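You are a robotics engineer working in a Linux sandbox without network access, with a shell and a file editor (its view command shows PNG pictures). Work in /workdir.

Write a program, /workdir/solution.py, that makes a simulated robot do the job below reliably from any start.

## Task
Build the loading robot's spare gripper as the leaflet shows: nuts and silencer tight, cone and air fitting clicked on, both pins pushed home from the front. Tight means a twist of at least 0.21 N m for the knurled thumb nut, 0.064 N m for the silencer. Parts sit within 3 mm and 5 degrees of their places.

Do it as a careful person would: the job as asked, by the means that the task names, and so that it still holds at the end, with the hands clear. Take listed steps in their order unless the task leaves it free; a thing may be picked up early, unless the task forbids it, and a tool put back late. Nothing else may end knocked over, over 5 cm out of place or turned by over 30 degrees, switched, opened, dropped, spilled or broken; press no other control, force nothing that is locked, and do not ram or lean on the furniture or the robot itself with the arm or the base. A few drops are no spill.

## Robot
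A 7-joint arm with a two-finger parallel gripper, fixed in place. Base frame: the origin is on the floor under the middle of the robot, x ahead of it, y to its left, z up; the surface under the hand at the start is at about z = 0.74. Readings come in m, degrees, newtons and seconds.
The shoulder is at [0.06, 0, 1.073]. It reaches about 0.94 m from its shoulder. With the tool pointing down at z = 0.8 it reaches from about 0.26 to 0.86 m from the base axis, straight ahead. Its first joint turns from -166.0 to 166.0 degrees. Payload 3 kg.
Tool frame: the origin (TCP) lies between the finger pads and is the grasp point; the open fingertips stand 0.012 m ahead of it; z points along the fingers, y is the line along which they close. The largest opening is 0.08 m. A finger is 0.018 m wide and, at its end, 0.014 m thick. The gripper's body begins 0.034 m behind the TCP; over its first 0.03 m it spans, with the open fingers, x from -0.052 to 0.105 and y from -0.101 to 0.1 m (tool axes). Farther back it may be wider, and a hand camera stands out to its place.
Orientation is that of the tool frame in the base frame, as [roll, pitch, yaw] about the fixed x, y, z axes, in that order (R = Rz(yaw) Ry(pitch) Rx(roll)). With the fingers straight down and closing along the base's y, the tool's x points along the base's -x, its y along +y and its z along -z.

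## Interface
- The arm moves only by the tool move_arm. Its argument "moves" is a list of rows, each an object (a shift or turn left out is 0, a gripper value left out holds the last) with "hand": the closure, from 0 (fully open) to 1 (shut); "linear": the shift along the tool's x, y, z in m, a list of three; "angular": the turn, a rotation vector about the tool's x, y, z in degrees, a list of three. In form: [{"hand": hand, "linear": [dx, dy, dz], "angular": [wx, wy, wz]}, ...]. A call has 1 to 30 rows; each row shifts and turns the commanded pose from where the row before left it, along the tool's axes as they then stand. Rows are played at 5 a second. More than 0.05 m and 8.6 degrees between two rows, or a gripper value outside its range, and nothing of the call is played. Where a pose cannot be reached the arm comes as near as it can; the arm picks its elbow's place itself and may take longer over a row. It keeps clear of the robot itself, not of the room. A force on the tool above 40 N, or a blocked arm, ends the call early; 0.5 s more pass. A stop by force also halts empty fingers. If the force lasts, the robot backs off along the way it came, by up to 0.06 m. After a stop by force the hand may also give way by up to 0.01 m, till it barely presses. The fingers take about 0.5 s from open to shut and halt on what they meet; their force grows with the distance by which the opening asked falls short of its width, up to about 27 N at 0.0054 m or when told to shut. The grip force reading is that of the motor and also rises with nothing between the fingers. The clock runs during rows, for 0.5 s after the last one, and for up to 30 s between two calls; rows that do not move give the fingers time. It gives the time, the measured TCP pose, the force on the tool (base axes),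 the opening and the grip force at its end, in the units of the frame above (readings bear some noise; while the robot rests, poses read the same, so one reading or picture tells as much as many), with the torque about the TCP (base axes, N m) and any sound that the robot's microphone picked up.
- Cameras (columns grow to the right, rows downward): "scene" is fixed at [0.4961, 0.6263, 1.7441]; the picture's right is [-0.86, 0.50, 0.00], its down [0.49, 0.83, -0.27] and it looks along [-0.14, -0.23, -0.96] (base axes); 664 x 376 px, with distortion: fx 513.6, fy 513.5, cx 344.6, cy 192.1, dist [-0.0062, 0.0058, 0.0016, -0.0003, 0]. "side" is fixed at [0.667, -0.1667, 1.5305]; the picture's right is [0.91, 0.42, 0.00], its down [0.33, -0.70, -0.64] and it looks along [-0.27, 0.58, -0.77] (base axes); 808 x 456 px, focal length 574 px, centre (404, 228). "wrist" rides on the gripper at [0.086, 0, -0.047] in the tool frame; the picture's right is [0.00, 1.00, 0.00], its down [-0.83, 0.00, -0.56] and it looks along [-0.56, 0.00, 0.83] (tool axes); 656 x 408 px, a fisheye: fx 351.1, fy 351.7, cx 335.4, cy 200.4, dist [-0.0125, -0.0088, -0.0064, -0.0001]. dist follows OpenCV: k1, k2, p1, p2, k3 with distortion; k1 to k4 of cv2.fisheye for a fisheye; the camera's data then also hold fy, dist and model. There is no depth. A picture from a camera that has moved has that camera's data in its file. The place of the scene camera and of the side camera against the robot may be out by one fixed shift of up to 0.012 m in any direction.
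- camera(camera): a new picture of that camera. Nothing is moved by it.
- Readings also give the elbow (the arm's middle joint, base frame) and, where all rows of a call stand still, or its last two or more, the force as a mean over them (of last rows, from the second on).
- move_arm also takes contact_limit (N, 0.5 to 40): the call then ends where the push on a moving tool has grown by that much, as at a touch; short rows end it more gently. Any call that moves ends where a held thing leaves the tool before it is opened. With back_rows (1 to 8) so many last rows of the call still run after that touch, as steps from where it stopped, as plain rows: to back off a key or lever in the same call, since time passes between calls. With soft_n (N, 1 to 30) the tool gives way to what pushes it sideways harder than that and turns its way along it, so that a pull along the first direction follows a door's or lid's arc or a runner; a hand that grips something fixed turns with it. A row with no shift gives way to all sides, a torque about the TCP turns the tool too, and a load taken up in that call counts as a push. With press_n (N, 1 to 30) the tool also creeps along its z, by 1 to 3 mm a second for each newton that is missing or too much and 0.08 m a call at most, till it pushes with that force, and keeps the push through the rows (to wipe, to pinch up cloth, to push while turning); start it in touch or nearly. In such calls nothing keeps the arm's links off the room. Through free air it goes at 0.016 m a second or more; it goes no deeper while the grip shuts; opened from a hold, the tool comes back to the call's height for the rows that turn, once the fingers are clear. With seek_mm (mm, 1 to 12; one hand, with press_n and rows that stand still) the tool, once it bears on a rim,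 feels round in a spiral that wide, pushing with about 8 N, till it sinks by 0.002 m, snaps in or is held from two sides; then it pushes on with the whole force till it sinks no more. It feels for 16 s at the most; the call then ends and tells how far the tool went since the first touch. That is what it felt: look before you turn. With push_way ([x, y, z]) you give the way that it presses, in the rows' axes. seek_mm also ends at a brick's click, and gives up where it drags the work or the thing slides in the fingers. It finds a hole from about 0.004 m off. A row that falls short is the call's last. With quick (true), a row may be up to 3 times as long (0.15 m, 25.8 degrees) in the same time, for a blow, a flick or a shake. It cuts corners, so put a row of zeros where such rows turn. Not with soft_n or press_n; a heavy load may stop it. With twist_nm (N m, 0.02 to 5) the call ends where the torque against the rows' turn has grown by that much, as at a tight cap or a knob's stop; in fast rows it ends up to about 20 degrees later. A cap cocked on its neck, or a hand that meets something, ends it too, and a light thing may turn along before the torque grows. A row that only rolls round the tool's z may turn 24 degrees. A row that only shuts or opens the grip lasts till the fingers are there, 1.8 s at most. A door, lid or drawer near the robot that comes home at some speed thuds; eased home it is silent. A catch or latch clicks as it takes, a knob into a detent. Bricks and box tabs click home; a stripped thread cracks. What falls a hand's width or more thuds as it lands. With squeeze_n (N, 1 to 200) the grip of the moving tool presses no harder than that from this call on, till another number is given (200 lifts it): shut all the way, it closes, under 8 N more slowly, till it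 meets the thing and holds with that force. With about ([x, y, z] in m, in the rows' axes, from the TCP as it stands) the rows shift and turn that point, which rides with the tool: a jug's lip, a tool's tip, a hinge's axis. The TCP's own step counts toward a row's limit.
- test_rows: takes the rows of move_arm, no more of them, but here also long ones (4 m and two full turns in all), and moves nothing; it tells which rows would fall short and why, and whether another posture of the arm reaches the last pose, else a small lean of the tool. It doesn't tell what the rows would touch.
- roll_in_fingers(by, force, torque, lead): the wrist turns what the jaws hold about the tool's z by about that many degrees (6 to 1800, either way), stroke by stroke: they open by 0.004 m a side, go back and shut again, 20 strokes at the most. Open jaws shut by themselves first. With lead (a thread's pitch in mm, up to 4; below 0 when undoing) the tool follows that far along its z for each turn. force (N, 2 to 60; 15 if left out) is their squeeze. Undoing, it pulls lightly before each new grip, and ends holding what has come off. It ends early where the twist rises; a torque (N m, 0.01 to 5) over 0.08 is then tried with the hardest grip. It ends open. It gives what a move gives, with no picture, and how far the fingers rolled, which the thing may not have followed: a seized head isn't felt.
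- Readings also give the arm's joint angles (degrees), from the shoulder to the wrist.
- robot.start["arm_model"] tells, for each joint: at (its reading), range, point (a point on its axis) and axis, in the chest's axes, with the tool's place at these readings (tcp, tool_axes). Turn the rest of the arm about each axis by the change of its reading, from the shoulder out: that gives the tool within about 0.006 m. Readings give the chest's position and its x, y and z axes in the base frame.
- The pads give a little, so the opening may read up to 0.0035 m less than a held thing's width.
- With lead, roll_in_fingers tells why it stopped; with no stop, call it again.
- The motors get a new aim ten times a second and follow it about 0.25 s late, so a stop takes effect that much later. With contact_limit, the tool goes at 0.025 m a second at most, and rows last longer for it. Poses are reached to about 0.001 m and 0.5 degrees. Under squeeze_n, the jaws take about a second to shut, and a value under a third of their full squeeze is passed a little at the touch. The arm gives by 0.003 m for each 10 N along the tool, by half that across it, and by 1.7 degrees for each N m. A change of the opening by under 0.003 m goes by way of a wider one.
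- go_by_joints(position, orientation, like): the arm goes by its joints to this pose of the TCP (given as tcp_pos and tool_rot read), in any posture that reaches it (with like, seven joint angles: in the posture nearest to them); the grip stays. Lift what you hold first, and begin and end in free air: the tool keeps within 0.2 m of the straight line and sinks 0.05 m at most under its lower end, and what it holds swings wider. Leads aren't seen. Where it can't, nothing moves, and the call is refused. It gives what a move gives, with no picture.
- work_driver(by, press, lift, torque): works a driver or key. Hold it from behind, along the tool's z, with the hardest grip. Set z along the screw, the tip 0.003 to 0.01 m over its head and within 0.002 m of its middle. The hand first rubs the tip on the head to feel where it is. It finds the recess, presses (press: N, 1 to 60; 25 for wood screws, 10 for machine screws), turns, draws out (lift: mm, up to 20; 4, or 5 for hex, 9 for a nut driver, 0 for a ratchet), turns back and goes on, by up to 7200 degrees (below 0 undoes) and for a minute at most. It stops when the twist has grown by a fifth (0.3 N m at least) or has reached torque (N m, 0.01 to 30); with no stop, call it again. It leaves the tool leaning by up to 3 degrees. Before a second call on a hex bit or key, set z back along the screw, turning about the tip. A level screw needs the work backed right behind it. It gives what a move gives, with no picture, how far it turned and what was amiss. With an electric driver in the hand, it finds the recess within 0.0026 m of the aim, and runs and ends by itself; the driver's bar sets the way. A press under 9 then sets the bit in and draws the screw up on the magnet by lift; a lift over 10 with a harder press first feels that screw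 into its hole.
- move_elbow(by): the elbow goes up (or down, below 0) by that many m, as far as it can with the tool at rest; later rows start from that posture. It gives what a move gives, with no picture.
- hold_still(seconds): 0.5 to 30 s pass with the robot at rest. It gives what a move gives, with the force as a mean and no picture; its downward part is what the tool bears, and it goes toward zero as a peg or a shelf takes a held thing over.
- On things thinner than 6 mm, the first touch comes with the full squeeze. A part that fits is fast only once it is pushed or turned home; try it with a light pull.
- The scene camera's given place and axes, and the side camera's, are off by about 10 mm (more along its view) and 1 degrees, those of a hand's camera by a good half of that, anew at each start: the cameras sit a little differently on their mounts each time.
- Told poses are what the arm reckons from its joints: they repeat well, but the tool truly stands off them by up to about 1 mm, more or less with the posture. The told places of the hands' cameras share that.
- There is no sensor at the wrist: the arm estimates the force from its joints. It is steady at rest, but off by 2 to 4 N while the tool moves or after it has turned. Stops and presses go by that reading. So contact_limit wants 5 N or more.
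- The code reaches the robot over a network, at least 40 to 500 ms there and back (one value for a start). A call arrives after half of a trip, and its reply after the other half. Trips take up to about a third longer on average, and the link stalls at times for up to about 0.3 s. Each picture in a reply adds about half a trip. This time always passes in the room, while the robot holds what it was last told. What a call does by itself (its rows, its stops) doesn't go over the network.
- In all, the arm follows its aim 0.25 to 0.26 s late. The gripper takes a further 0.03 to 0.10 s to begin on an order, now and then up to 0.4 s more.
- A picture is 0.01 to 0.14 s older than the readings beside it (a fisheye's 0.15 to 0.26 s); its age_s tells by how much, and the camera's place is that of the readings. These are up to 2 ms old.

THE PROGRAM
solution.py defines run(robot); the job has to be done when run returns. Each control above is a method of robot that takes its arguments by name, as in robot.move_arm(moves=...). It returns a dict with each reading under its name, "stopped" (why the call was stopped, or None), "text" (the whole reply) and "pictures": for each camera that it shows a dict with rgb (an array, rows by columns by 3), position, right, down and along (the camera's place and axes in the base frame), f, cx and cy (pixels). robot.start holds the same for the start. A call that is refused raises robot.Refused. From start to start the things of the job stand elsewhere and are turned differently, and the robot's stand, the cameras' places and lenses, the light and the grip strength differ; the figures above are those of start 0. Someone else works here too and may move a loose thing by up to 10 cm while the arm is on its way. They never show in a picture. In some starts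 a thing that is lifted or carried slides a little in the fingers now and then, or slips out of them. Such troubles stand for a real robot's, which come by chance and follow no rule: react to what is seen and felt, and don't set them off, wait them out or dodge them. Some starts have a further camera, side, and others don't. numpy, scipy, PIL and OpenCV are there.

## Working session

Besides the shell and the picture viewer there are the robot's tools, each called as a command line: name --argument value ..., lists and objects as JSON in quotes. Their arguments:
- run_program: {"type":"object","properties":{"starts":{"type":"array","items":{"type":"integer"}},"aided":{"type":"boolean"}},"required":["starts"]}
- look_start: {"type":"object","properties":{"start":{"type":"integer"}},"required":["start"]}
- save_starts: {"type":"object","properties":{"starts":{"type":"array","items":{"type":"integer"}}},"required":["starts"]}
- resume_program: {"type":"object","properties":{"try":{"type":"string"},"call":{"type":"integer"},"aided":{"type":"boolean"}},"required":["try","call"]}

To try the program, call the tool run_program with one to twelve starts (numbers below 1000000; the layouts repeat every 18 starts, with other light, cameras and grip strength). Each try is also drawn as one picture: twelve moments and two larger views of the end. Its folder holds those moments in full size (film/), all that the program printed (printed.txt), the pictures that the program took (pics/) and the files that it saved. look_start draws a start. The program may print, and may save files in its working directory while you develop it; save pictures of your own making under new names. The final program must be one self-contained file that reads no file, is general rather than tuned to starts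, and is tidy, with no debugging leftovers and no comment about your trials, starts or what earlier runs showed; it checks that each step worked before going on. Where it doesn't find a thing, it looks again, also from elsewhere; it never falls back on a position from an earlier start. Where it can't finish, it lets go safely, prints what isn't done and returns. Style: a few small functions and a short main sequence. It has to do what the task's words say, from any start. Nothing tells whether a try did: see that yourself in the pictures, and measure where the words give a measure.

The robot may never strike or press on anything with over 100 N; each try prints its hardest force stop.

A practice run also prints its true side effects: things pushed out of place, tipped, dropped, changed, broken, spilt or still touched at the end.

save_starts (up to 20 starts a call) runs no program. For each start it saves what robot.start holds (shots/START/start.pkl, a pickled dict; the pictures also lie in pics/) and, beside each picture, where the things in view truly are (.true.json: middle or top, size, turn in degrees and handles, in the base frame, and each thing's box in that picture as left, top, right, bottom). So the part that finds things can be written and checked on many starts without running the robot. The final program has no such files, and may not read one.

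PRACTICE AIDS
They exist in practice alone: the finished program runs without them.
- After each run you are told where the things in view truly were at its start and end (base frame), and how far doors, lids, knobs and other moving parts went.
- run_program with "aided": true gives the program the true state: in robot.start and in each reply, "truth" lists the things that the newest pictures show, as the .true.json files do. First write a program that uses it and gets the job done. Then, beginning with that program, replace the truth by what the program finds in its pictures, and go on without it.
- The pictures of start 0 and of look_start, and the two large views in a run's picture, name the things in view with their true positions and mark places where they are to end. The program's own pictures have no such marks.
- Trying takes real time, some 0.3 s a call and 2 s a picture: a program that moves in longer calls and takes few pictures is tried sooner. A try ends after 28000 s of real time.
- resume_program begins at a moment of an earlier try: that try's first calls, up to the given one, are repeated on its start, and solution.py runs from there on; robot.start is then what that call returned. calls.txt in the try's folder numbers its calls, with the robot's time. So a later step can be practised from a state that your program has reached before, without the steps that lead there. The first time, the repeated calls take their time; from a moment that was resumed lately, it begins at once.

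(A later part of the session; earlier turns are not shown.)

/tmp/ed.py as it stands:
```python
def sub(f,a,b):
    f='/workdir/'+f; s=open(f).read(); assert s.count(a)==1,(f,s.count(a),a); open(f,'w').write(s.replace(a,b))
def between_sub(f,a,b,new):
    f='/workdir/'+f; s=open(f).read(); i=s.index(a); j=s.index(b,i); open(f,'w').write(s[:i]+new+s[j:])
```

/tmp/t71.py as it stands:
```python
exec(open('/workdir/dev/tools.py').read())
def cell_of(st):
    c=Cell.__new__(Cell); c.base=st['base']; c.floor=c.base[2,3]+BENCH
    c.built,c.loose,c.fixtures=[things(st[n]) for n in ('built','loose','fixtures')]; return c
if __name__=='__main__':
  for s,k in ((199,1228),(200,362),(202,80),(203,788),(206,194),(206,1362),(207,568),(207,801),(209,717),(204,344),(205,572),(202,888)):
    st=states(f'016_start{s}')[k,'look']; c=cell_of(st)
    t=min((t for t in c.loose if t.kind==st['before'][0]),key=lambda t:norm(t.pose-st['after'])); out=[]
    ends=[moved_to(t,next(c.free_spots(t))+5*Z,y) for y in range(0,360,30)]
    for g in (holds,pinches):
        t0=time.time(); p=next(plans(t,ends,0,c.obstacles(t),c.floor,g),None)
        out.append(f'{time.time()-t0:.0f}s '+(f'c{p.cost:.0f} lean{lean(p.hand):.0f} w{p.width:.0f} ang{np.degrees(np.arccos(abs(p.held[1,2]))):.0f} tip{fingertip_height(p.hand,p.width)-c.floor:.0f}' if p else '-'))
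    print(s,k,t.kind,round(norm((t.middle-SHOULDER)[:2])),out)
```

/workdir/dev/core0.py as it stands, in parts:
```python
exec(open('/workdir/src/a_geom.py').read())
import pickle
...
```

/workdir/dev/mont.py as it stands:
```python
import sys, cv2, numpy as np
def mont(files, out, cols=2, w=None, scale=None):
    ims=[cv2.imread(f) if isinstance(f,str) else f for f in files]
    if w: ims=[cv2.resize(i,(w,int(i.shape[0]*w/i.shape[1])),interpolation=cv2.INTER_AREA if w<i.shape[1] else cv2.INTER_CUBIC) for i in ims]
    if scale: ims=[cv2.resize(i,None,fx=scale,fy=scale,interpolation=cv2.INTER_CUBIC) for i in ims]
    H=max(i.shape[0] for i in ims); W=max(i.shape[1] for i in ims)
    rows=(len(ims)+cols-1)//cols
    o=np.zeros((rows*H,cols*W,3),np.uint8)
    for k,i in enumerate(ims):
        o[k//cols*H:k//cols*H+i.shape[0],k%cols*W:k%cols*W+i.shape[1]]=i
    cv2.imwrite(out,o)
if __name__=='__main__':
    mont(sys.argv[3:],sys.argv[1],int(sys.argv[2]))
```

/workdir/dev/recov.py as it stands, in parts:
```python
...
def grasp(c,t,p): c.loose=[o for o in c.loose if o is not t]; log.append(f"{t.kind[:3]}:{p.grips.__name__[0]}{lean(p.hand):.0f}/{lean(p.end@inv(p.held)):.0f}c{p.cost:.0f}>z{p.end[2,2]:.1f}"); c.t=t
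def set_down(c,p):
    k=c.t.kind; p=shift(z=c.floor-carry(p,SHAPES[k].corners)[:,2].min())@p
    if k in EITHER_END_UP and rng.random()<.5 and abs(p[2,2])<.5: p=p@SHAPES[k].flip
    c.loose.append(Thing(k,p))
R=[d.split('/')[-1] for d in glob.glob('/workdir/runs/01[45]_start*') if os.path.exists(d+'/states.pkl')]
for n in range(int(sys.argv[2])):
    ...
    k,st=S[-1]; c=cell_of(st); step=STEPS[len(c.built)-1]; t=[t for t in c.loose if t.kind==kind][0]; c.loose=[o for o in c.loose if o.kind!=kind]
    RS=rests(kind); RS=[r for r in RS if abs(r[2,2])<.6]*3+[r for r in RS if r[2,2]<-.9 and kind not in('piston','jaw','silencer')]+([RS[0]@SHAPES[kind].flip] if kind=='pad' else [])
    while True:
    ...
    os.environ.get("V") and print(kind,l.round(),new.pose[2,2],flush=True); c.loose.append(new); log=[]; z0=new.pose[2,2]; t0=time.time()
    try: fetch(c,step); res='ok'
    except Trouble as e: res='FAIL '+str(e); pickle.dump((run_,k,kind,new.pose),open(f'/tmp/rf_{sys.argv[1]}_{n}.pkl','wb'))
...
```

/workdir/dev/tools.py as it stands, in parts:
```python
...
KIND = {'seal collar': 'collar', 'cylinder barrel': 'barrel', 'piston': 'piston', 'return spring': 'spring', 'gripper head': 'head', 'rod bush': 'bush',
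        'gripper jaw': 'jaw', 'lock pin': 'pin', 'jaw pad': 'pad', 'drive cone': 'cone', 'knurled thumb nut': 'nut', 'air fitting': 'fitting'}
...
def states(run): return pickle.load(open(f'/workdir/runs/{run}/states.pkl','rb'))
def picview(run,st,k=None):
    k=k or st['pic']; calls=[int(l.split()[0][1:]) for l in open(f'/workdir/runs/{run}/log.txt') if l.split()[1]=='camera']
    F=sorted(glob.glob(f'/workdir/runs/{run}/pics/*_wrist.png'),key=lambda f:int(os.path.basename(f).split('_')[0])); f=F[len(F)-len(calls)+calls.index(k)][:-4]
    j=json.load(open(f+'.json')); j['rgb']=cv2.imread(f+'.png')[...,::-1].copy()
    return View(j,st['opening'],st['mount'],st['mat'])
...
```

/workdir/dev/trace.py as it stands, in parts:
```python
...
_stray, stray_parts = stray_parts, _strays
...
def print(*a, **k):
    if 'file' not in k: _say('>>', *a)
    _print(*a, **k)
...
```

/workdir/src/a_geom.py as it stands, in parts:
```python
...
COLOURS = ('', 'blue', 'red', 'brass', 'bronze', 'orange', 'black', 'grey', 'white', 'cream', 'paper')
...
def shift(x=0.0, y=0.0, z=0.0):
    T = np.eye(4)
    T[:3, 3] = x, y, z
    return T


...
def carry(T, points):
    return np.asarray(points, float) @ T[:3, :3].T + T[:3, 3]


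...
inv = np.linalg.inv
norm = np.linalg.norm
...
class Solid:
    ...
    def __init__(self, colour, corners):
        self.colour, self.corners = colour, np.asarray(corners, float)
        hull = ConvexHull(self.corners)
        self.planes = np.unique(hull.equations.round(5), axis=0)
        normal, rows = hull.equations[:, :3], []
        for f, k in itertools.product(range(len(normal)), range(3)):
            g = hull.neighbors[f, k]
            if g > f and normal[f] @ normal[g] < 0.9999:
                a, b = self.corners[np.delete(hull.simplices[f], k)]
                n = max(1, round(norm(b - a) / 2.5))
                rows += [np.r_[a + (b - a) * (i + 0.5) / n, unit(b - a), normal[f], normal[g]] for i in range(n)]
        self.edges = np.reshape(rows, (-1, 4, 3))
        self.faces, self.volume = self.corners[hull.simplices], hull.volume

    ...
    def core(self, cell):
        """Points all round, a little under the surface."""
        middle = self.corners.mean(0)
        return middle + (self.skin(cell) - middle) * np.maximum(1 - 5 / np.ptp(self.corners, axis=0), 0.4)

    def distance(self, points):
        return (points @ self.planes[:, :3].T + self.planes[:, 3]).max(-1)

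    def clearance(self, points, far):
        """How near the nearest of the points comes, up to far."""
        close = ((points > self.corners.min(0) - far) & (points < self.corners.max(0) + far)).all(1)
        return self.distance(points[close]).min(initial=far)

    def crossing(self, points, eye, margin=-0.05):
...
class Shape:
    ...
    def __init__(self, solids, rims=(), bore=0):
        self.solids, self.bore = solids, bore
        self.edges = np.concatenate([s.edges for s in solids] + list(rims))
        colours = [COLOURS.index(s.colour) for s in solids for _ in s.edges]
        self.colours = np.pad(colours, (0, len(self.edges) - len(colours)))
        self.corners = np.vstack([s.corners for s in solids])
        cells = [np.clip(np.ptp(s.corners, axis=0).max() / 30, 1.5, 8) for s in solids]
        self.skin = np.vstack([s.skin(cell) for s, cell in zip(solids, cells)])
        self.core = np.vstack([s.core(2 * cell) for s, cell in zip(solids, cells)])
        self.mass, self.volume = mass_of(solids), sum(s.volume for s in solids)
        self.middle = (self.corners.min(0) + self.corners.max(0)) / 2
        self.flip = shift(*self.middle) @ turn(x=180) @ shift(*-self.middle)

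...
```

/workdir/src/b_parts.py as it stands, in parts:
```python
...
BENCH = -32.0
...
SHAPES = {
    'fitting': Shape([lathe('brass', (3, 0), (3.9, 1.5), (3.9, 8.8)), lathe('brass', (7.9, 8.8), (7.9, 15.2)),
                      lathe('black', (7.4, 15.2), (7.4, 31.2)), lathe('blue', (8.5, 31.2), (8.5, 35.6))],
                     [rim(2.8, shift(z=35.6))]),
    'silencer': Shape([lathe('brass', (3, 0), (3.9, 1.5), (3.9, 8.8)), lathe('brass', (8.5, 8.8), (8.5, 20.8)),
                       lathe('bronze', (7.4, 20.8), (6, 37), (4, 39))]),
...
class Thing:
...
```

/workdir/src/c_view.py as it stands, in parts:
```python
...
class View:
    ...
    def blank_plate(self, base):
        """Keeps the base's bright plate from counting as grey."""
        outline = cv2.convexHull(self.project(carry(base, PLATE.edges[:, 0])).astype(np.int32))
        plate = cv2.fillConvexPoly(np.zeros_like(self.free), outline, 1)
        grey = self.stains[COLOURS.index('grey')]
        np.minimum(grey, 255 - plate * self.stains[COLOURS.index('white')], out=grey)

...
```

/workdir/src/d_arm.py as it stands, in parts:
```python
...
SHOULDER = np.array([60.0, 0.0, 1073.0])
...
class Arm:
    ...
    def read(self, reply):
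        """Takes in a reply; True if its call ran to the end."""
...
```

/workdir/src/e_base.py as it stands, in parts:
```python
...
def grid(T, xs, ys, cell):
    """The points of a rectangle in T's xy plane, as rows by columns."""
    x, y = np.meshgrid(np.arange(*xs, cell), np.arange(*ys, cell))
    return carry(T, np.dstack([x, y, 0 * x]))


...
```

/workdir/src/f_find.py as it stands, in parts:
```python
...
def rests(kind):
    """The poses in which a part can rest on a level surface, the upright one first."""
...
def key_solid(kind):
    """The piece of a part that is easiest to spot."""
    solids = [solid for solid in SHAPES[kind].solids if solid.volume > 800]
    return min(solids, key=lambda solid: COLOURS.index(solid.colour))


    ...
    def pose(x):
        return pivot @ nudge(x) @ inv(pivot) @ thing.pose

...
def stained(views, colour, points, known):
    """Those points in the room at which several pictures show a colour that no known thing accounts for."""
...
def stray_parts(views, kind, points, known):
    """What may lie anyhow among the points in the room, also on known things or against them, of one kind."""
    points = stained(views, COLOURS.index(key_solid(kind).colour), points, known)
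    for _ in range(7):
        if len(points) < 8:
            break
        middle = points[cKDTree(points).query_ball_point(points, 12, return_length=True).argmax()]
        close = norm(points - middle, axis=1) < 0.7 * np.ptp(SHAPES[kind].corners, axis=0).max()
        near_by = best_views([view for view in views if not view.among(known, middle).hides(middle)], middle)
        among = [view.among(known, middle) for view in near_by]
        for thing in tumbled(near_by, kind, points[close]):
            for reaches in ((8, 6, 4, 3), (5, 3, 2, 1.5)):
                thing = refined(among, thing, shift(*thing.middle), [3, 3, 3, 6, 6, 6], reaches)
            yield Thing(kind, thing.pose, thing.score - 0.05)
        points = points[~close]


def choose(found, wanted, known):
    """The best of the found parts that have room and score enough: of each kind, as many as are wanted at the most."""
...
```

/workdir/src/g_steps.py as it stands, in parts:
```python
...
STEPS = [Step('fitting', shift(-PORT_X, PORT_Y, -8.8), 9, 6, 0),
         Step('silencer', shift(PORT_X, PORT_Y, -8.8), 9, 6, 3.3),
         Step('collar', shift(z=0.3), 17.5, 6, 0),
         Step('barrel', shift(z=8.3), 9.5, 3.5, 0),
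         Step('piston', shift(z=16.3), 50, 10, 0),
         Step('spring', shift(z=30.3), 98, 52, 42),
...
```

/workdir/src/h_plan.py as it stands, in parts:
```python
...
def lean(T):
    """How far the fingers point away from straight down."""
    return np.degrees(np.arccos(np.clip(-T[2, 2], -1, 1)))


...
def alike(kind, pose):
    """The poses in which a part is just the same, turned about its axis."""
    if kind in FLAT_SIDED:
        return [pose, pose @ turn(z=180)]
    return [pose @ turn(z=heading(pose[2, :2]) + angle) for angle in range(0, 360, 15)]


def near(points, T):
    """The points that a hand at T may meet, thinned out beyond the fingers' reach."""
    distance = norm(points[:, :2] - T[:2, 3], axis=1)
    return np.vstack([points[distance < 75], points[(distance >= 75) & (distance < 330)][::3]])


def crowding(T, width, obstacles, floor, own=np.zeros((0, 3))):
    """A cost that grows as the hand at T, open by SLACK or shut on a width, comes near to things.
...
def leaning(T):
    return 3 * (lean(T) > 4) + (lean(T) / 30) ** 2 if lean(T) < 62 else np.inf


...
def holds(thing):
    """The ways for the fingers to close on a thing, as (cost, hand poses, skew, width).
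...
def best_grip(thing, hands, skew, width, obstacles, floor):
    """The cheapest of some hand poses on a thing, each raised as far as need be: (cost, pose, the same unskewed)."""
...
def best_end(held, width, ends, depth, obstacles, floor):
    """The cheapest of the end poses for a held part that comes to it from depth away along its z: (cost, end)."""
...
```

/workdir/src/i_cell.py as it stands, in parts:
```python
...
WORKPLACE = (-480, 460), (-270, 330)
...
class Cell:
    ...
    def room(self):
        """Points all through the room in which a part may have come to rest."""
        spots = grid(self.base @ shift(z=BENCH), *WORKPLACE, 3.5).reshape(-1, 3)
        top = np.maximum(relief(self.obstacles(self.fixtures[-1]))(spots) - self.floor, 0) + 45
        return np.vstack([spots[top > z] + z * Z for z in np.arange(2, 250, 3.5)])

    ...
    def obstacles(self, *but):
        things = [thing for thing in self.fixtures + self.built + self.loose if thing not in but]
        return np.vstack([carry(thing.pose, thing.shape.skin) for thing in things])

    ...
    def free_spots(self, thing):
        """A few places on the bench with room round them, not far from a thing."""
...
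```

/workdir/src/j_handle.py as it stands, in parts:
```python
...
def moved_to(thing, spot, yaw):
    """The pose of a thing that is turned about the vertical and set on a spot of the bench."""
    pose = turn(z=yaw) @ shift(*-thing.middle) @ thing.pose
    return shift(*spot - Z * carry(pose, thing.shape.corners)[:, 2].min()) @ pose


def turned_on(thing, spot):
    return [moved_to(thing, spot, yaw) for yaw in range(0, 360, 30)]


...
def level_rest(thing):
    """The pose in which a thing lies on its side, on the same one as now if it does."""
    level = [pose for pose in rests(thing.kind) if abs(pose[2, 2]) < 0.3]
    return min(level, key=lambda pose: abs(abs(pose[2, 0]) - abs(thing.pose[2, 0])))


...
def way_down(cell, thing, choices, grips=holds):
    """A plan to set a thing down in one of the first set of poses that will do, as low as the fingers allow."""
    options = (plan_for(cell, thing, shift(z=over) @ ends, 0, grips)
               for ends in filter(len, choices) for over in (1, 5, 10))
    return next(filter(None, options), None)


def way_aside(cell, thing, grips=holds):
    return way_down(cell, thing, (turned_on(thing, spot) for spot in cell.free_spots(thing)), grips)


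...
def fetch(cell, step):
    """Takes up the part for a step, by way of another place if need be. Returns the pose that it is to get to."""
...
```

```bash
cd /workdir; python3 - <<'P'
exec(open('/tmp/ed.py').read())
sub('src/a_geom.py','''        close = ((points > self.corners.min(0) - far) & (points < self.corners.max(0) + far)).all(1)
        return self.distance(points[close]).min(initial=far)
''','''        for k in (2, 0, 1):
            points = points[(points[:, k] > self.low[k] - far) & (points[:, k] < self.high[k] + far)]
        return self.distance(points).min(initial=far)
''')
sub('src/a_geom.py','''        hull = ConvexHull(self.corners)
''','''        self.low, self.high, hull = self.corners.min(0), self.corners.max(0), ConvexHull(self.corners)
''')
sub('src/a_geom.py','np.maximum(1 - 5 / np.ptp(self.corners, axis=0), 0.4)','np.maximum(1 - 5 / (self.high - self.low), 0.4)')
sub('src/a_geom.py','np.clip(np.ptp(s.corners, axis=0).max() / 30, 1.5, 8)','np.clip(max(s.high - s.low) / 30, 1.5, 8)')
P
export OMP_NUM_THREADS=1; (timeout 570 python3 dev/recov.py 3 90 cone pad pin jaw nut bush fitting silencer > /tmp/r3.txt 2>&1 &) ; timeout 560 python3 dev/recov.py 5 90 pad cone jaw pad nut bush > /tmp/r4.txt 2>&1; cat /tmp/r3.txt /tmp/r4.txt | cut -c1-130
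```

```text
0 cone [-222   67] z0.0 r727 con:h0/2c2>z0.0 con:h35/55c14>z1.0 ok 5s
1 pad [-11 111] z0.0 r585 pad:h35/55c16>z1.0 ok 2s
0 pad [ 20 164] z0.0 r774 pad:h33/30c27>z0.0 pad:h55/35c17>z1.0 ok 13s
1 cone [-320 -118] z0.0 r493 con:h30/60c20>z1.0 ok 0s
2 jaw [148 221] z-0.0 r744 jaw:h3/3c15>z-0.0 jaw:h37/55c24>z1.0 ok 10s
3 pad [138  85] z-1.0 r570 pad:h35/55c26>z0.0 pad:h30/60c15>z1.0 ok 11s
4 nut [-149 -114] z0.6 r471 nut:h0/55c14>z1.0 ok 1s
5 bush [  -6 -105] z0.0 r425 bus:h15/15c27>z0.0 bus:h30/60c17>z1.0 bus:h0/0c3>z1.0 ok 20s
6 pad [56 79] z0.0 r529 pad:p30/30c19>z0.0 pad:h55/35c21>z1.0 ok 24s
7 cone [-177    4] z-0.6 r606 con:h34/6c13>z0.0 con:h35/55c13>z1.0 ok 6s
8 jaw [96 79] z-0.0 r602 jaw:h23/23c39>z-0.0 jaw:h42/50c25>z1.0 ok 14s
9 pad [261 135] z-1.0 r684 pad:h35/55c49>z0.0 pad:h30/60c15>z1.0 ok 10s
10 nut [-286  -25] z0.0 r696 nut:h30/30c12>z0.0 nut:h40/50c12>z1.0 ok 5s
11 bush [-156   90] z0.0 r719 bus:h15/15c17>z0.0 bus:h50/40c18>z1.0 bus:h0/0c3>z1.0 ok 20s
12 pad [156 179] z0.0 r706 pad:h0/0c2>z0.0 pad:h45/45c15>z1.0 ok 7s
13 cone [-258  -92] z-0.6 r472 con:h34/6c9>z0.0 con:h35/55c14>z1.0 ok 6s
14 jaw [126 107] z-0.0 r680 jaw:h22/22c30>z-0.0 jaw:h42/50c25>z1.0 ok 12s
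15 pad [221 -29] z0.0 r532 pad:h30/60c17>z1.0 ok 1s
16 nut [ -43 -111] z0.0 r418 nut:h40/50c17>z1.0 ok 1s
17 bush [-134  -85] z0.0 r484 bus:p15/15c20>z0.0 bus:h45/45c26>z1.0 bus:h0/0c3>z1.0 ok 9s
18 pad [ 75 157] z0.0 r632 pad:h10/10c9>z0.0 pad:h30/60c15>z1.0 ok 11s
19 cone [-235  102] z-0.6 r745 con:h9/26c15>z0.0 con:h35/55c14>z1.0 ok 6s
20 jaw [  38 -117] z0.0 r447 jaw:h0/0c2>z0.0 jaw:h45/45c17>z1.0 ok 19s
21 pad [120  82] z0.0 r563 pad:h25/25c11>z0.0 pad:h30/60c15>z1.0 ok 10s
22 nut [-234 -143] z0.6 r418 nut:h0/55c8>z1.0 ok 0s
23 bush [-146   90] z0.0 r513 bus:h10/10c13>z0.0 bus:h30/60c17>z1.0 bus:h0/0c3>z1.0 ok 19s
24 pad [72 89] z0.0 r708 pad:p15/15c17>z0.0 pad:h0/0c3>z0.0 pad:h55/35c17>z1.0 ok 24s
25 cone [-42  99] z-1.0 r633 con:h55/35c25>z0.0 con:h30/60c15>z1.0 ok 12s
26 jaw [ 77 111] z-0.0 r640 jaw:h28/28c36>z-0.0 jaw:h32/60c32>z1.0 ok 29s
27 pad [ -67 -133] z0.0 r433 pad:h10/10c11>z0.0 pad:h35/55c16>z1.0 ok 5s
28 nut [-130  -42] z0.0 r566 nut:p30/30c21>z0.0 nut:h30/60c17>z1.0 ok 3s
29 bush [-174  -56] z-1.0 r528 bus:h0/0c8>z-1.0 bus:h40/50c33>z0.0 bus:h30/60c16>z1.0 bus:h0/0c3>z1.0 ok 38s
30 pad [ 87 121] z-1.0 r597 pad:h20/20c10>z-1.0 pad:h0/0c3>z-1.0 pad:h55/35c23>z0.0 pad:h30/60c15>z1.0 ok 55s
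31 cone [-141    5] z-0.6 r614 con:p30/30c22>z-0.6 con:h34/6c9>z0.0 con:h30/60c14>z1.0 ok 8s
32 jaw [-74 130] z-0.0 r554 jaw:h18/18c20>z-0.0 jaw:h37/55c24>z1.0 ok 14s
33 pad [-99 134] z0.0 r632 pad:h10/10c11>z0.0 pad:h30/60c17>z1.0 ok 7s
34 nut [-161  -79] z0.6 r421 nut:h0/55c23>z1.0 ok 1s
35 bush [-77  73] z0.0 r554 bus:h45/45c32>z0.0 bus:h30/60c18>z1.0 bus:h0/0c3>z1.0 ok 20s
36 pad [-57 115] z0.0 r749  FAIL the fingers cannot get at the pad 24s
37 cone [-241   69] z0.0 r738 con:h0/2c1>z0.0 con:h30/60c14>z1.0 ok 5s
38 jaw [-141  -42] z-0.0 r568 jaw:p15/15c35>z-0.0 jaw:h32/60c45>z1.0 ok 13s
39 pad [  77 -116] z0.0 r410 pad:h15/15c18>z0.0 pad:h30/60c19>z1.0 ok 7s
40 nut [-222 -126] z0.6 r501 nut:h0/55c8>z1.0 ok 0s
41 bush [-80  82] z-1.0 r655 bus:h55/35c37>z0.0 bus:h30/60c18>z1.0 bus:h0/0c3>z1.0 ok 23s
42 pad [121 109] z0.0 r590 pad:h15/0c16>z0.0 pad:h30/60c15>z1.0 ok 9s
43 cone [-322  166] z-0.6 r847 con:h34/6c15>z0.0 con:h35/55c14>z1.0 ok 6s
44 jaw [ 2 96] z0.0 r614 jaw:h25/25c18>z0.0 jaw:h30/60c17>z1.0 ok 17s
45 pad [141 125] z0.0 r610 pad:h35/55c30>z1.0 ok 1s
```

```bash
cd /workdir; export OMP_NUM_THREADS=1; cat > /tmp/t84.py <<'P'
import sys; sys.argv=['x','3','3','cone','pad','pin']
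src=open('/workdir/dev/recov.py').read()
src=src.replace("R=[d.split","""_pl=plans
def plans(t,e,d,o,f,g=holds):
    t0=time.time(); n=0
    for p in _pl(t,e,d,o,f,g):
        if t.kind=='pin' and not n: print('   plans',len(e),g.__name__,round(t.pose[2,2],1),round(p.cost,1),round(time.time()-t0,1),log,flush=True)
        n+=1; yield p
    if t.kind=='pin': print('   none',len(e),g.__name__,round(t.pose[2,2],1),round(time.time()-t0,1),flush=True)
R=[d.split""")
exec(src)
P
timeout 200 python3 /tmp/t84.py | cut -c1-120
```

```text
0 cone [-222   67] z0.0 r727 con:h0/2c2>z0.0 con:h35/55c14>z1.0 ok 5s
1 pad [-11 111] z0.0 r585 pad:h35/55c16>z1.0 ok 1s
   none 24 holds -1.0 6.7
   none 24 holds -1.0 6.5
   plans 12 holds -1.0 14.3 7.4 []
   plans 24 holds 0.0 21.2 2.8 []
   plans 24 holds 0.0 17.7 1.7 []
   plans 24 holds 0.0 23.3 2.3 []
   plans 24 holds 0.0 13.6 4.1 []
   plans 24 holds 0.0 12.7 3.4 []
   plans 24 holds 0.0 12.5 2.7 []
   plans 24 holds 0.0 12.3 2.5 []
   plans 24 holds 0.0 12.3 1.6 []
   plans 24 holds 0.0 13.1 2.0 []
   plans 24 holds 0.0 17.3 5.7 []
   plans 24 holds 0.0 15.7 3.8 []
   plans 24 holds 0.0 21.4 3.1 []
   none 144 holds -1.0 6.2
   none 144 holds -1.0 6.2
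   none 144 holds -1.0 6.2
   none 36 holds 0.0 0.3
   none 36 holds 0.0 0.3
   plans 36 holds 0.0 25.1 0.5 []
   plans 36 holds 0.0 15.3 1.1 []
   plans 36 holds 0.0 20.4 1.7 []
   none 36 holds 0.0 0.1
   none 36 holds 0.0 0.1
   none 36 holds 0.0 0.1
   plans 36 holds 0.0 22.7 1.2 []
   plans 36 holds 0.0 20.2 0.9 []
   none 36 holds 0.0 0.4
   none 36 holds 0.0 0.3
   none 24 holds -1.0 5.8
   none 24 holds -1.0 5.9
   none 24 holds -1.0 5.8
   none 24 holds -1.0 5.2
   none 24 holds -1.0 5.3
   plans 12 holds -1.0 7.6 0.9 ['pin:h10/10c14>z-1.0']
   plans 24 holds 0.0 13.2 3.4 ['pin:h10/10c14>z-1.0']
   plans 24 holds 0.0 13.3 2.1 ['pin:h10/10c14>z-1.0']
   plans 24 holds 0.0 12.6 1.9 ['pin:h10/10c14>z-1.0']
   plans 24 holds 0.0 12.8 1.9 ['pin:h10/10c14>z-1.0']
   plans 24 holds 0.0 12.8 3.6 ['pin:h10/10c14>z-1.0']
   plans 24 holds 0.0 12.5 3.2 ['pin:h10/10c14>z-1.0']
   plans 24 holds 0.0 12.3 3.3 ['pin:h10/10c14>z-1.0']
   plans 24 holds 0.0 12.3 1.7 ['pin:h10/10c14>z-1.0']
   plans 24 holds 0.0 13.0 2.0 ['pin:h10/10c14>z-1.0']
   plans 24 holds 0.0 13.0 2.5 ['pin:h10/10c14>z-1.0']
   plans 24 holds 0.0 13.1 2.8 ['pin:h10/10c14>z-1.0']
   plans 24 holds 0.0 12.8 2.8 ['pin:h10/10c14>z-1.0']
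   none 288 holds -1.0 5.1
   none 288 holds -1.0 5.4
   none 288 holds -1.0 5.4
   plans 36 holds 0.0 22.3 0.8 ['pin:h10/10c14>z-1.0']
   plans 36 holds 0.0 16.2 0.8 ['pin:h10/10c14>z-1.0']
   plans 36 holds 0.0 15.2 0.7 ['pin:h10/10c14>z-1.0']
   plans 36 holds 0.0 15.4 0.7 ['pin:h10/10c14>z-1.0']
   plans 36 holds 0.0 15.6 1.0 ['pin:h10/10c14>z-1.0']
   plans 36 holds 0.0 29.4 0.9 ['pin:h10/10c14>z-1.0']
   none 36 holds 0.0 0.1
   none 36 holds 0.0 0.1
   plans 36 holds 0.0 28.8 0.7 ['pin:h10/10c14>z-1.0']
   plans 36 holds 0.0 21.2 0.5 ['pin:h10/10c14>z-1.0']
   plans 36 holds 0.0 29.3 0.7 ['pin:h10/10c14>z-1.0']
   plans 36 holds 0.0 31.7 0.7 ['pin:h10/10c14>z-1.0']
   none 96 holds -1.0 5.3
   none 96 holds -1.0 5.2
   none 96 holds -1.0 5.1
   none 24 holds -1.0 5.3
   none 24 holds -1.0 5.2
```

```bash
cd /workdir; export OMP_NUM_THREADS=1; cat > /tmp/t85.py <<'P'
exec(open('/workdir/dev/tools.py').read())
exec(open('/tmp/t71.py').read().split("if __name__")[0].split('\n',1)[1])
S=states('015_start109'); st=[st for k,st in S.items() if k[1]=='build' and STEPS[len(st['built'])-1].kind=='pin'][0]; c=cell_of(st)
t=[t for t in c.loose if t.kind=='pin'][0]; spots=list(c.free_spots(t))
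t.pose=moved_to(Thing('pin',rests('pin')[2]),spots[0],0)
lying=turned_on(Thing('pin',level_rest(t)),spots[1]); ends=[e for p in lying for e in alike('pin',p)]
O=near(c.obstacles(t),t.pose)
for extra,hands,skew,w in holds(t):
    if 40<lean(hands[0])<50:
        cost,hand,sq=best_grip(t,hands,skew,w,O,c.floor)
        r=None
        if cost<np.inf:
            held=inv(sq)@t.pose; r=[round(best_end(held,w,shift(z=o)@ends,0,O,c.floor)[0],1) for o in (1,5,10,14)], inv(held)[:3,3].round(1), round(lean(hand))
        print(round(extra,1),len(hands),w,round(cost,1),r)
P
python3 /tmp/t85.py
```

```text
0.0 24 15 inf None
0.0 24 15 inf None
0.0 24 15 11.3 ([inf, inf, inf, inf], array([ 0. , -0. , 57.4]), 45)
0.0 24 15 12.3 ([inf, inf, inf, inf], array([ 0. ,  0. , 57.2]), 40)
0.6 24 15 inf None
0.6 24 15 inf None
0.6 24 15 inf None
0.6 24 15 inf None
0.8 24 15 inf None
0.8 24 15 inf None
0.8 24 15 9.4 ([inf, inf, inf, inf], array([ 0. ,  0. , 56.4]), 45)
0.8 24 15 10.4 ([inf, inf, inf, inf], array([ 0. ,  0. , 57.2]), 40)
1.5 24 15 12.6 ([inf, inf, np.float64(10.2), np.float64(8.3)], array([-0. ,  0. , 45.2]), 40)
1.5 24 15 inf None
1.5 24 15 9.3 ([inf, inf, inf, inf], array([ 0. ,  0. , 53.4]), 45)
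1.5 24 15 10.4 ([inf, inf, inf, inf], array([ 0. ,  0. , 50.2]), 40)
3.8 24 5.8 7.8 ([inf, inf, np.float64(10.2), np.float64(8.3)], array([ 0. , -0. , 30.2]), 40)
3.8 24 5.8 8.4 ([inf, inf, np.float64(7.1), np.float64(6.3)], array([-0. ,  0. , 29.4]), 45)
3.8 24 5.8 7.7 ([inf, inf, inf, inf], array([ 0. ,  0. , 31.4]), 45)
3.8 24 5.8 7.7 ([inf, inf, inf, inf], array([ 0. ,  0. , 30.2]), 40)
4.8 24 5.8 6.4 ([inf, inf, np.float64(10.2), np.float64(8.3)], array([ 0. , -0. , 24.2]), 40)
4.8 24 5.8 6.8 ([inf, inf, np.float64(7.1), np.float64(6.3)], array([-0. ,  0. , 23.4]), 45)
4.8 24 5.8 6.5 ([inf, inf, inf, inf], array([ 0. ,  0. , 24.4]), 45)
4.8 24 5.8 6.3 ([inf, inf, inf, inf], array([ 0. , -0. , 24.2]), 40)
5.8 24 5.8 5.7 ([inf, inf, np.float64(10.2), np.float64(8.3)], array([ 0. , -0. , 17.2]), 40)
5.8 24 5.8 6.1 ([inf, inf, np.float64(7.1), np.float64(6.3)], array([-0. ,  0. , 18.4]), 45)
5.8 24 5.8 5.9 ([inf, inf, inf, inf], array([ 0. ,  0. , 18.4]), 45)
5.8 24 5.8 5.5 ([inf, inf, inf, inf], array([-0. ,  0. , 17.2]), 40)
```

```bash
cd /workdir; export OMP_NUM_THREADS=1; cat > /tmp/t84.py <<'P'
import sys; sys.argv=['x','3','3','cone','pad','pin']
src=open('/workdir/dev/recov.py').read()
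src=src.replace("    try: fetch(c,step)","""    if kind!='pin': continue
    t=new; spots=list(c.free_spots(t)); print([carry(inv(c.base),s).round() for s in spots],[round(norm((s-SHOULDER)[:2])) for s in spots])
    t.pose=moved_to(t,spots[0],0); spots=list(c.free_spots(t)); print([carry(inv(c.base),s).round() for s in spots])
    lying=turned_on(Thing('pin',level_rest(t)),spots[1]); ends=[e for p in lying for e in alike('pin',p)]
    O=near(c.obstacles(t),t.pose); O2=near(c.obstacles(t),ends[0])
    for extra,hands,skew,w in holds(t):
        if 40<lean(hands[0])<50 and w<10:
            cost,hand,sq=best_grip(t,hands,skew,w,O,c.floor); r=None
            if cost<np.inf:
                held=inv(sq)@t.pose; r=[round(best_end(held,w,shift(z=o)@ends,0,O2,c.floor)[0],1) for o in (1,5,10,14)], inv(held)[:3,3].round(1), round(lean(hand)), leaning(min(np.array(ends) @ inv(t.pose) @ hands[0], key=lambda T: T[2, 2])),[round(crowding(shift(z=z) @ hand, w, O, c.floor),1) for z in range(25, 130, 20)]
            print(round(extra,1),len(hands),w,round(cost,1),r)
    break
    try: fetch(c,step)""")
exec(src)
P
timeout 200 python3 /tmp/t84.py | cut -c1-250 | sed 's/np.float64//g'
```

```text
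[array([ -45., -170.,  -32.]), array([-210.,   40.,  -32.]), array([360., -50., -32.]), array([-210.,  -65.,  -32.])] [371, 629, 553, 537]
[array([ -45., -170.,  -32.]), array([-135., -170.,  -32.]), array([-210., -110.,  -32.]), array([-225., -200.,  -32.])]
3.8 24 5.8 8.0 ([inf, inf, (10.2), (8.3)], array([ 0. ,  0. , 30.2]), 40, (5.777777777777775), [(1.2), (1.2), (1.2), (1.2), (0.3), (0.3)])
3.8 24 5.8 8.9 ([inf, inf, (7.2), (6.4)], array([-0. , -0. , 29.4]), 45, (5.2499999999999964), [(0.3), (0.3), (0.3), (0.3), (0.3), (0.3)])
3.8 24 5.8 7.9 ([inf, inf, inf, inf], array([-0. ,  0. , 31.4]), 45, (5.2499999999999964), [(0.3), (0.3), (0.3), (0.3), (0.3), (0.3)])
3.8 24 5.8 8.0 ([inf, inf, inf, inf], array([ 0. ,  0. , 30.2]), 40, (5.777777777777775), [(0.3), (0.4), (0.3), (0.3), (0.3), (0.3)])
4.8 24 5.8 6.5 ([inf, inf, (10.2), (8.3)], array([ 0. ,  0. , 24.2]), 40, (5.777777777777775), [(1.2), (1.2), (1.2), (1.1), (0.3), (0.3)])
4.8 24 5.8 7.0 ([inf, inf, (7.2), (6.4)], array([ 0. ,  0. , 24.4]), 45, (5.2499999999999964), [(1.2), (1.2), (1.2), (1.2), (0.3), (0.3)])
4.8 24 5.8 6.8 ([inf, inf, inf, inf], array([-0. ,  0. , 24.4]), 45, (5.2499999999999964), [(0.3), (0.3), (0.3), (0.3), (0.3), (0.3)])
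4.8 24 5.8 6.5 ([inf, inf, inf, inf], array([ 0. ,  0. , 24.2]), 40, (5.777777777777775), [(0.3), (0.3), (0.3), (0.3), (0.3), (0.3)])
5.8 24 5.8 6.2 ([inf, inf, (10.2), (8.3)], array([ 0. , -0. , 17.2]), 40, (5.777777777777775), [(0.3), (0.3), (0.3), (0.3), (0.3), (0.3)])
5.8 24 5.8 6.6 ([inf, inf, (7.2), (6.4)], array([ 0. , -0. , 17.4]), 45, (5.2499999999999964), [(0.3), (0.3), (0.3), (0.3), (0.3), (0.3)])
5.8 24 5.8 6.2 ([inf, inf, inf, inf], array([-0. , -0. , 18.4]), 45, (5.2499999999999964), [(0.3), (0.3), (0.3), (0.3), (0.3), (0.3)])
5.8 24 5.8 5.8 ([inf, inf, inf, inf], array([-0. ,  0. , 17.2]), 40, (5.777777777777775), [(0.3), (0.3), (0.3), (0.3), (0.3), (0.3)])
```

```bash
cd /workdir; export OMP_NUM_THREADS=1; cat > /tmp/t84.py <<'P'
import sys; sys.argv=['x','3','3','cone','pad','pin']
src=open('/workdir/dev/recov.py').read()
src=src.replace("    try: fetch(c,step)","""    if kind!='pin': continue
    t=new; p=way_aside(c,t); print(carry(inv(c.base),p.end[:3,3]),p.end[2]); grasp(c,t,p); set_down(c,p.end); t=c.loose[-1]
    spots=list(c.free_spots(t)); print([carry(inv(c.base),s).round() for s in spots],t.pose[2])
    lying=turned_on(Thing('pin',level_rest(t)),spots[1]); ends=[e for p in lying for e in alike('pin',p)]; print(len(ends),ends[0][2])
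    O=near(c.obstacles(t),t.pose); O2=near(c.obstacles(t),ends[0])
    print(next(plans(t,shift(z=10)@ends,0,c.obstacles(t),c.floor),None))
    for extra,hands,skew,w in holds(t):
        if 40<lean(hands[0])<50 and w<10 and extra<4:
            cost,hand,sq=best_grip(t,hands,skew,w,O,c.floor); r=None
            if cost<np.inf:
                held=inv(sq)@t.pose; r=[round(best_end(held,w,shift(z=o)@ends,0,O2,c.floor)[0],1) for o in (1,5,10,14)], inv(held)[:3,3].round(1), round(lean(hand)), leaning(min(np.array(ends) @ inv(t.pose) @ hands[0], key=lambda T: T[2, 2])),[round(crowding(shift(z=z) @ hand, w, O, c.floor),1) for z in range(25, 130, 20)]
            print(round(extra,1),len(hands),w,round(cost,1),r)
    break
    try: fetch(c,step)""")
exec(src)
P
timeout 200 python3 /tmp/t84.py | cut -c1-250 | sed 's/np.float64//g'
```

```text
[ -45.  -170.    43.4] [ -0.     0.    -1.   814.83]
[array([ -45., -170.,  -32.]), array([-135., -170.,  -32.]), array([-210., -110.,  -32.]), array([-225., -200.,  -32.])] [ -0.     0.    -1.   813.83]
288 [  1.    0.    0.  746.9]
None
3.8 24 5.8 7.7 ([inf, inf, inf, (9.0)], array([ 0. , -0. , 30.2]), 40, (5.80141708254556), [(0.8), (0.8), (0.8), (0.8), (0.3), (0.3)])
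3.8 24 5.8 8.8 ([inf, inf, inf, (6.7)], array([ 0. , -0. , 29.4]), 45, (5.275355890255834), [(0.3), (0.3), (0.3), (0.3), (0.3), (0.3)])
3.8 24 5.8 7.9 ([inf, inf, inf, inf], array([ 0. , -0. , 31.4]), 45, (5.2753558902558355), [(0.3), (0.3), (0.3), (0.3), (0.3), (0.3)])
3.8 24 5.8 7.8 ([inf, inf, inf, inf], array([ 0. , -0. , 30.2]), 40, (5.801417082545563), [(0.4), (0.8), (0.3), (0.3), (0.3), (0.3)])
```

```bash
cd /workdir; python3 - <<'P'
exec(open('/tmp/ed.py').read())
sub('src/j_handle.py','for ends in filter(len, choices) for over in (1, 5, 10))','for ends in filter(len, choices) for over in (1, 5, 9, 13))')
P
sed -i "s/kind not in('piston','jaw','silencer')/kind not in('piston','jaw','silencer','pin')/" dev/recov.py
export OMP_NUM_THREADS=1; (timeout 570 python3 dev/recov.py 6 90 pin fitting silencer piston head collar barrel spring > /tmp/r3.txt 2>&1 &) ; timeout 560 python3 /tmp/t14.py 0 1 2 3 4 5 6 7 8 9 10 11 12 13 14 15 16 17 > /tmp/r4.txt 2>&1; cat /tmp/r4.txt | sed 's/np.float64//g' | cut -c1-200; cat /tmp/r3.txt | cut -c1-130
```

```text
  false []
0 17 t 28 maxerr 1.2 []
  false []
1 17 t 31 maxerr 1.2 [('jaw', [146.0, 142.0, 10.0], 0, ([0.8, -0.2, 0.3], 0.59, 1.0))]
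  false []
2 17 t 24 maxerr 1.3 []
  false []
3 17 t 30 maxerr 2.2 []
  false []
4 17 t 24 maxerr 1.0 [('fitting', [300.0, 75.0, -7.0], 0, ([0.2, -0.4, -1.1], 0.44, 1.0))]
  false [('cone', [-489.0, 97.0, -20.0], 0.47)]
5 17 t 34 maxerr 1.7 [('jaw', [55.0, 164.0, 11.0], 0, ([0.8, -1.4, -0.4], 0.59, 1.0))]
  false [('silencer', [-430.0, 283.0, -12.0], 0.42)]
6 17 t 37 maxerr 1.3 []
  false [('nut', [-422.0, -78.0, -19.0], 0.43)]
7 17 t 32 maxerr 1.6 []
  false []
8 17 t 39 maxerr 1.9 []
  false []
9 17 t 31 maxerr 1.3 []
  false []
10 17 t 30 maxerr 1.5 [('piston', [-345.0, -170.0, 24.0], 0, ([0.1, -0.8, 0.0], 0.53, 1.0))]
  false []
11 17 t 25 maxerr 1.6 []
  false []
12 17 t 34 maxerr 1.5 [('jaw', [85.0, 78.0, -15.0], 90, ([0.7, -0.1, -0.6], 0.53, -0.01))]
  false []
13 17 t 27 maxerr 1.2 [('piston', [-400.0, 51.0, 24.0], 0, ([0.8, -0.2, -0.1], 0.59, 1.0))]
  false []
14 17 t 27 maxerr 1.7 []
  false []
15 17 t 28 maxerr 2.2 [('pin', [167.0, -138.0, -21.0], 6, ([0.2, 0.2, -3.7], 0.69, 0.0))]
  false []
16 17 t 30 maxerr 1.5 []
  false []
17 17 t 33 maxerr 1.1 []
0 pin [  41 -178] z0.0 r369 pin:h0/43c12>z0.0 ok 8s
1 fitting [124  70] z-1.0 r702 fit:h0/0c4>z-1.0 fit:h0/0c2>z-1.0 fit:h45/47c30>z0.0 fit:h28/60c19>z1.0 ok 152s
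2 silencer [372 -20] z-0.2 r630 sil:h1/2c3>z-0.2 sil:h44/48c21>z1.0 ok 8s
3 piston [ -41 -115] z-0.1 r472 pis:h2/6c22>z-0.1 pis:h48/50c23>z1.0 pis:h0/0c1>z1.0 ok 9s
4 head [ 18 -81] z0.0 r374 hea:h30/60c15>z1.0 ok 1s
5 collar [-314 -210] z0.0 r427 col:h0/6c6>z0.0 col:h55/35c20>z1.0 col:h0/0c2>z1.0 ok 16s
6 barrel [-116   89] z0.0 r639 bar:p0/0c15>z0.0 bar:h45/45c32>z1.0 ok 2s
7 spring [-285   38] z0.0 r492 spr:h35/55c15>z1.0 ok 2s
8 pin [  58 -106] z0.0 r368 pin:h0/43c14>z0.0 ok 2s
9 fitting [-139   52] z-1.0 r619 fit:h45/47c35>z0.0 fit:h28/60c20>z1.0 ok 21s
10 silencer [306 -29] z-0.2 r540 sil:h49/43c26>z1.0 ok 2s
11 piston [-121  -87] z-0.1 r477 pis:h7/9c27>z-0.1 pis:h48/50c25>z1.0 pis:h0/0c1>z1.0 ok 10s
12 head [ -13 -168] z0.0 r364 hea:h45/45c12>z1.0 ok 0s
13 collar [-63 157] z0.0 r693 col:h0/6c7>z0.0 col:h40/50c20>z1.0 col:h0/0c2>z1.0 ok 15s
14 barrel [-151    5] z0.0 r539 bar:h30/60c24>z1.0 ok 1s
15 spring [-192   72] z0.0 r500 spr:h35/55c23>z1.0 ok 1s
16 pin [170  -5] z0.0 r551 pin:h25/25c20>z0.0 pin:h0/30c13>z0.0 ok 51s
17 fitting [  0 -93] z-1.0 r438 fit:h0/0c4>z-1.0 fit:h40/52c25>z0.0 fit:h38/50c22>z1.0 ok 73s
18 silencer [341 128] z-0.2 r704 sil:h24/24c21>z-0.2 sil:h49/43c25>z1.0 ok 9s
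19 piston [62 80] z-0.1 r532 pis:p0/0c19>z-0.1 pis:h48/50c22>z1.0 pis:h0/0c1>z1.0 ok 10s
20 head [ -59 -154] z-1.0 r314 hea:h0/0c5>z-1.0 hea:h0/0c4>z-1.0 hea:h0/0c4>z-1.0 hea:h0/0c4>z-1.0 hea:h0/0c4>z-1.0 hea:h0/0c4>z-1
21 collar [-373  -93] z0.0 r629 col:h0/6c7>z0.0 col:h55/35c20>z1.0 col:h0/0c2>z1.0 ok 16s
22 barrel [-201  -75] z0.0 r501 bar:h15/16c25>z0.0 bar:h35/55c23>z1.0 ok 2s
23 spring [-164 -177] z0.0 r418 spr:h30/60c29>z1.0 ok 1s
24 pin [ 141 -122] z0.0 r404 pin:h0/2c12>z0.0 pin:h0/30c13>z0.0 ok 43s
25 fitting [143  75] z-1.0 r580 fit:h45/47c28>z0.0 fit:h28/60c19>z1.0 ok 33s
```

```bash
cd /workdir; export OMP_NUM_THREADS=1; cat > /tmp/t86.py <<'P'
exec(open('/workdir/dev/tools.py').read())
exec(open('/tmp/t71.py').read().split("if __name__")[0].split('\n',1)[1])
for a in sys.argv[1:]:
    run,k=a.split(':'); st=states(run)[int(k),'stray']; c=cell_of(st); kind=st['kind']
    V=[picview(run,dict(st,opening=o),q) for q,o in st['views']]
    for v in V: v.blank_plate(c.base)
    known=c.fixtures+c.built+c.loose; t0=time.time()
    tr=[(carry(inv(c.base),np.array(t['centre'])*1000).round().tolist(),t['tilt']) for (n,i),t in st['seen'].items() if KIND.get(n)==kind]
    P=stained(V,COLOURS.index(key_solid(kind).colour),c.room(),known); L=[]
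    for _ in range(10):
        if len(P)<8: break
        n=cKDTree(P).query_ball_point(P,12,return_length=True); m=P[n.argmax()]; close=norm(P-m,axis=1)<0.7*np.ptp(SHAPES[kind].corners,axis=0).max(); L.append((carry(inv(c.base),m).round().astype(int).tolist(),int(n.max()))); P=P[~close]
    print(a,kind,'truth',tr,'lumps',L,flush=True)
    if os.environ.get('F'):
        S=list(stray_parts(V,kind,c.room(),known)); ch=choose(S,{kind:3},c.built+c.loose)
        print('   ',[(carry(inv(c.base),t.middle).round().tolist(),round(float(t.pose[2,2]),2),round(float(t.score),2)) for t in ch],round(time.time()-t0),'s',flush=True)
P
(python3 /tmp/t86.py 018_start220:472 018_start220:514 018_start220:550 018_start226:388 > /tmp/o1.txt 2>&1 &); python3 /tmp/t86.py 018_start212:319 018_start228:298 018_start213:778 018_start225:392; sleep 5; cat /tmp/o1.txt
```

```text
018_start212:319 piston truth [([-38.0, 23.0, 56.0], 0)] lumps [([-470, -260, -20], 171), ([-284, -246, -20], 168), ([-382, -242, -16], 168), ([-141, -242, -20], 141), ([132, 139, 12], 104), ([34, 132, 8], 85), ([-18, 31, 15], 78), ([-57, -235, 8], 63), ([-39, 20, 99], 51), ([153, 262, 5], 31)]
018_start228:298 piston truth [([21.0, -6.0, 104.0], 26)] lumps [([83, 97, -20], 160), ([104, -151, 12], 129), ([223, -22, 8], 108), ([6, -4, 75], 82), ([45, -239, -23], 70), ([-137, -232, -6], 31), ([-260, -235, -27], 22), ([-403, -235, -16], 21), ([-326, 31, -2], 13), ([-277, 129, 5], 13)]
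018_start213:778 piston truth [([-128.0, -49.0, -3.0], 117)] lumps [([-470, -259, -20], 171), ([-379, -259, -20], 171), ([-288, -259, -20], 171), ([-197, -259, -20], 171), ([-106, -259, -20], 171), ([-18, -242, -9], 171), ([-81, -35, 15], 157), ([-162, -60, -20], 110), ([185, 143, 12], 85), ([339, 196, 12], 77)]
018_start225:392 piston truth [([-34.0, 128.0, -19.0], 97)] lumps [([-291, -260, -20], 171), ([-193, -260, -20], 171), ([-392, -256, -20], 171), ([-25, 83, -20], 171), ([-105, -242, 1], 170), ([-473, -242, 1], 140), ([-18, -246, -16], 108), ([-161, -43, 12], 103), ([364, -32, 12], 92), ([-49, 167, -23], 86)]
018_start220:472 piston truth [([-27.0, -34.0, 56.0], 0)] lumps [([-396, -260, -20], 171), ([-151, -260, -20], 171), ([38, -246, -20], 164), ([-64, -246, -13], 139), ([300, -95, 12], 101), ([-25, -32, 36], 90), ([181, -260, -20], 88), ([-312, -239, -20], 71), ([-477, -260, 5], 60), ([-235, -267, 1], 35)]
018_start220:514 piston truth [([-27.0, -34.0, 56.0], 0)] lumps [([-305, -242, -16], 171), ([-11, -253, 1], 168), ([-165, -246, -20], 167), ([-421, -242, -20], 161), ([381, -109, 15], 138), ([195, -246, -20], 136), ([73, -260, -23], 103), ([-29, -32, 54], 88), ([300, -88, 8], 68), ([-319, -1, -2], 19)]
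018_start220:550 piston truth [([-27.0, -34.0, 56.0], 0)] lumps [([-389, -260, -20], 171), ([-85, -260, -9], 171), ([-200, -239, 1], 149), ([-305, -242, 1], 145), ([-473, -242, -6], 140), ([80, -260, -16], 115), ([374, -109, 8], 109), ([-29, -32, 40], 95), ([-1, -267, 8], 36), ([297, -88, 12], 30)]
018_start226:388 collar truth [([-78.0, 5.0, 5.0], 0)] lumps [([188, -260, -6], 159), ([-473, 94, -2], 121), ([-477, -165, 1], 73), ([-99, 6, 1], 61), ([167, -232, 8], 30), ([-60, -11, 8], 28), ([440, 209, -30], 13), ([101, -53, -16], 12), ([101, 20, -20], 11), ([76, -270, 1], 10)]
```

```bash
cd /workdir; python3 - <<'P'
exec(open('/tmp/ed.py').read())
sub('src/i_cell.py','''        """Points all through the room in which a part may have come to rest."""
        spots = grid(self.base @ shift(z=BENCH), *WORKPLACE, 3.5).reshape(-1, 3)
''','''        """Points all through the room in which a part may have come to rest on something or against it."""
        spots = grid(self.base @ shift(z=BENCH), WORKPLACE[0], (-215, 330), 3.5).reshape(-1, 3)
        spots = spots[cKDTree(self.obstacles()[:, :2]).query(spots[:, :2])[0] < 70]
''')
sub('src/f_find.py','for _ in range(7):','for _ in range(8):')
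P
export OMP_NUM_THREADS=1 F=1; (python3 /tmp/t86.py 018_start220:472 018_start220:514 018_start220:550 018_start226:388 > /tmp/o1.txt 2>&1 &); python3 /tmp/t86.py 018_start212:319 018_start228:298 018_start213:778 018_start222:889; sleep 25; cat /tmp/o1.txt
```

```text
018_start212:319 piston truth [([-38.0, 23.0, 56.0], 0)] lumps [([136, 145, 12], 102), ([34, 131, 8], 81), ([-18, 33, 12], 73), ([-39, 23, 99], 62), ([153, 261, -16], 34), ([-242, 58, -2], 15), ([90, 51, -30], 12), ([-99, 51, -30], 7), ([-270, 240, 8], 6), ([143, -166, -27], 4)]
    [] 44 s
018_start228:298 piston truth [([21.0, -6.0, 104.0], 26)] lumps [([73, 100, -20], 159), ([101, -152, 15], 130), ([223, -23, 12], 108), ([6, -5, 75], 82), ([-323, 30, -2], 14), ([-281, 128, -2], 8), ([97, 5, 5], 7), ([139, 145, 5], 4), ([-116, -72, -27], 3)]
    [] 42 s
018_start213:778 piston truth [([-128.0, -49.0, -3.0], 117)] lumps [([-81, -36, 15], 158), ([-162, -61, -20], 111), ([185, 142, 12], 86), ([339, 198, 12], 78), ([24, 13, 5], 18), ([-267, -71, -2], 15), ([-179, 279, 5], 11), ([237, 226, -30], 4), ([-116, 20, -30], 3)]
    [([-128.0, -49.0, -3.0], -0.45, 0.64)] 50 s
018_start222:889 bush truth [([-22.0, 13.0, 123.0], 180)] lumps [([-22, 12, 124], 163), ([-414, 107, -16], 75), ([-396, 75, -2], 68), ([-400, 138, -6], 50), ([-382, 107, 8], 35), ([-365, 79, 22], 19), ([-25, -2, 152], 19), ([-417, 75, -20], 11), ([-386, 51, 8], 11), ([-379, 159, 8], 3)]
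    [([-22.0, 12.0, 122.0], -1.0, 0.74)] 38 s
018_start220:472 piston truth [([-27.0, -34.0, 56.0], 0)] lumps [([300, -96, 12], 100), ([-25, -33, 43], 84), ([384, -114, 5], 32), ([-137, 229, -16], 15), ([-323, -5, -2], 15), ([-116, -44, -27], 8), ([97, -26, 5], 7), ([-137, 320, 1], 5), ([17, 37, 5], 5)]
    [([-28.0, -34.0, 56.0], 1.0, 0.64)] 40 s
018_start220:514 piston truth [([-27.0, -34.0, 56.0], 0)] lumps [([384, -110, 12], 136), ([300, -89, 8], 87), ([-29, -33, 61], 87), ([-319, -2, -2], 19), ([-134, 187, -16], 18), ([-134, 278, -30], 15), ([27, 5, 5], 14), ([290, 320, 8], 5), ([321, 180, 89], 5), ([286, 205, -30], 2)]
    [([-28.0, -34.0, 56.0], 1.0, 0.62)] 37 s
018_start220:550 piston truth [([-27.0, -34.0, 56.0], 0)] lumps [([374, -110, 12], 113), ([-29, -33, 47], 89), ([297, -89, 12], 35), ([-134, 264, -27], 21), ([-319, -2, 5], 17), ([27, 5, 5], 12), ([-130, 180, -20], 6), ([97, -58, 5], 6)]
    [([-28.0, -34.0, 56.0], 1.0, 0.59)] 41 s
018_start226:388 collar truth [([-78.0, 5.0, 5.0], 0)] lumps [([-99, 5, 1], 62), ([-60, -9, 5], 26), ([101, -54, -16], 13), ([101, 19, -20], 11)]
    [] 15 s
```

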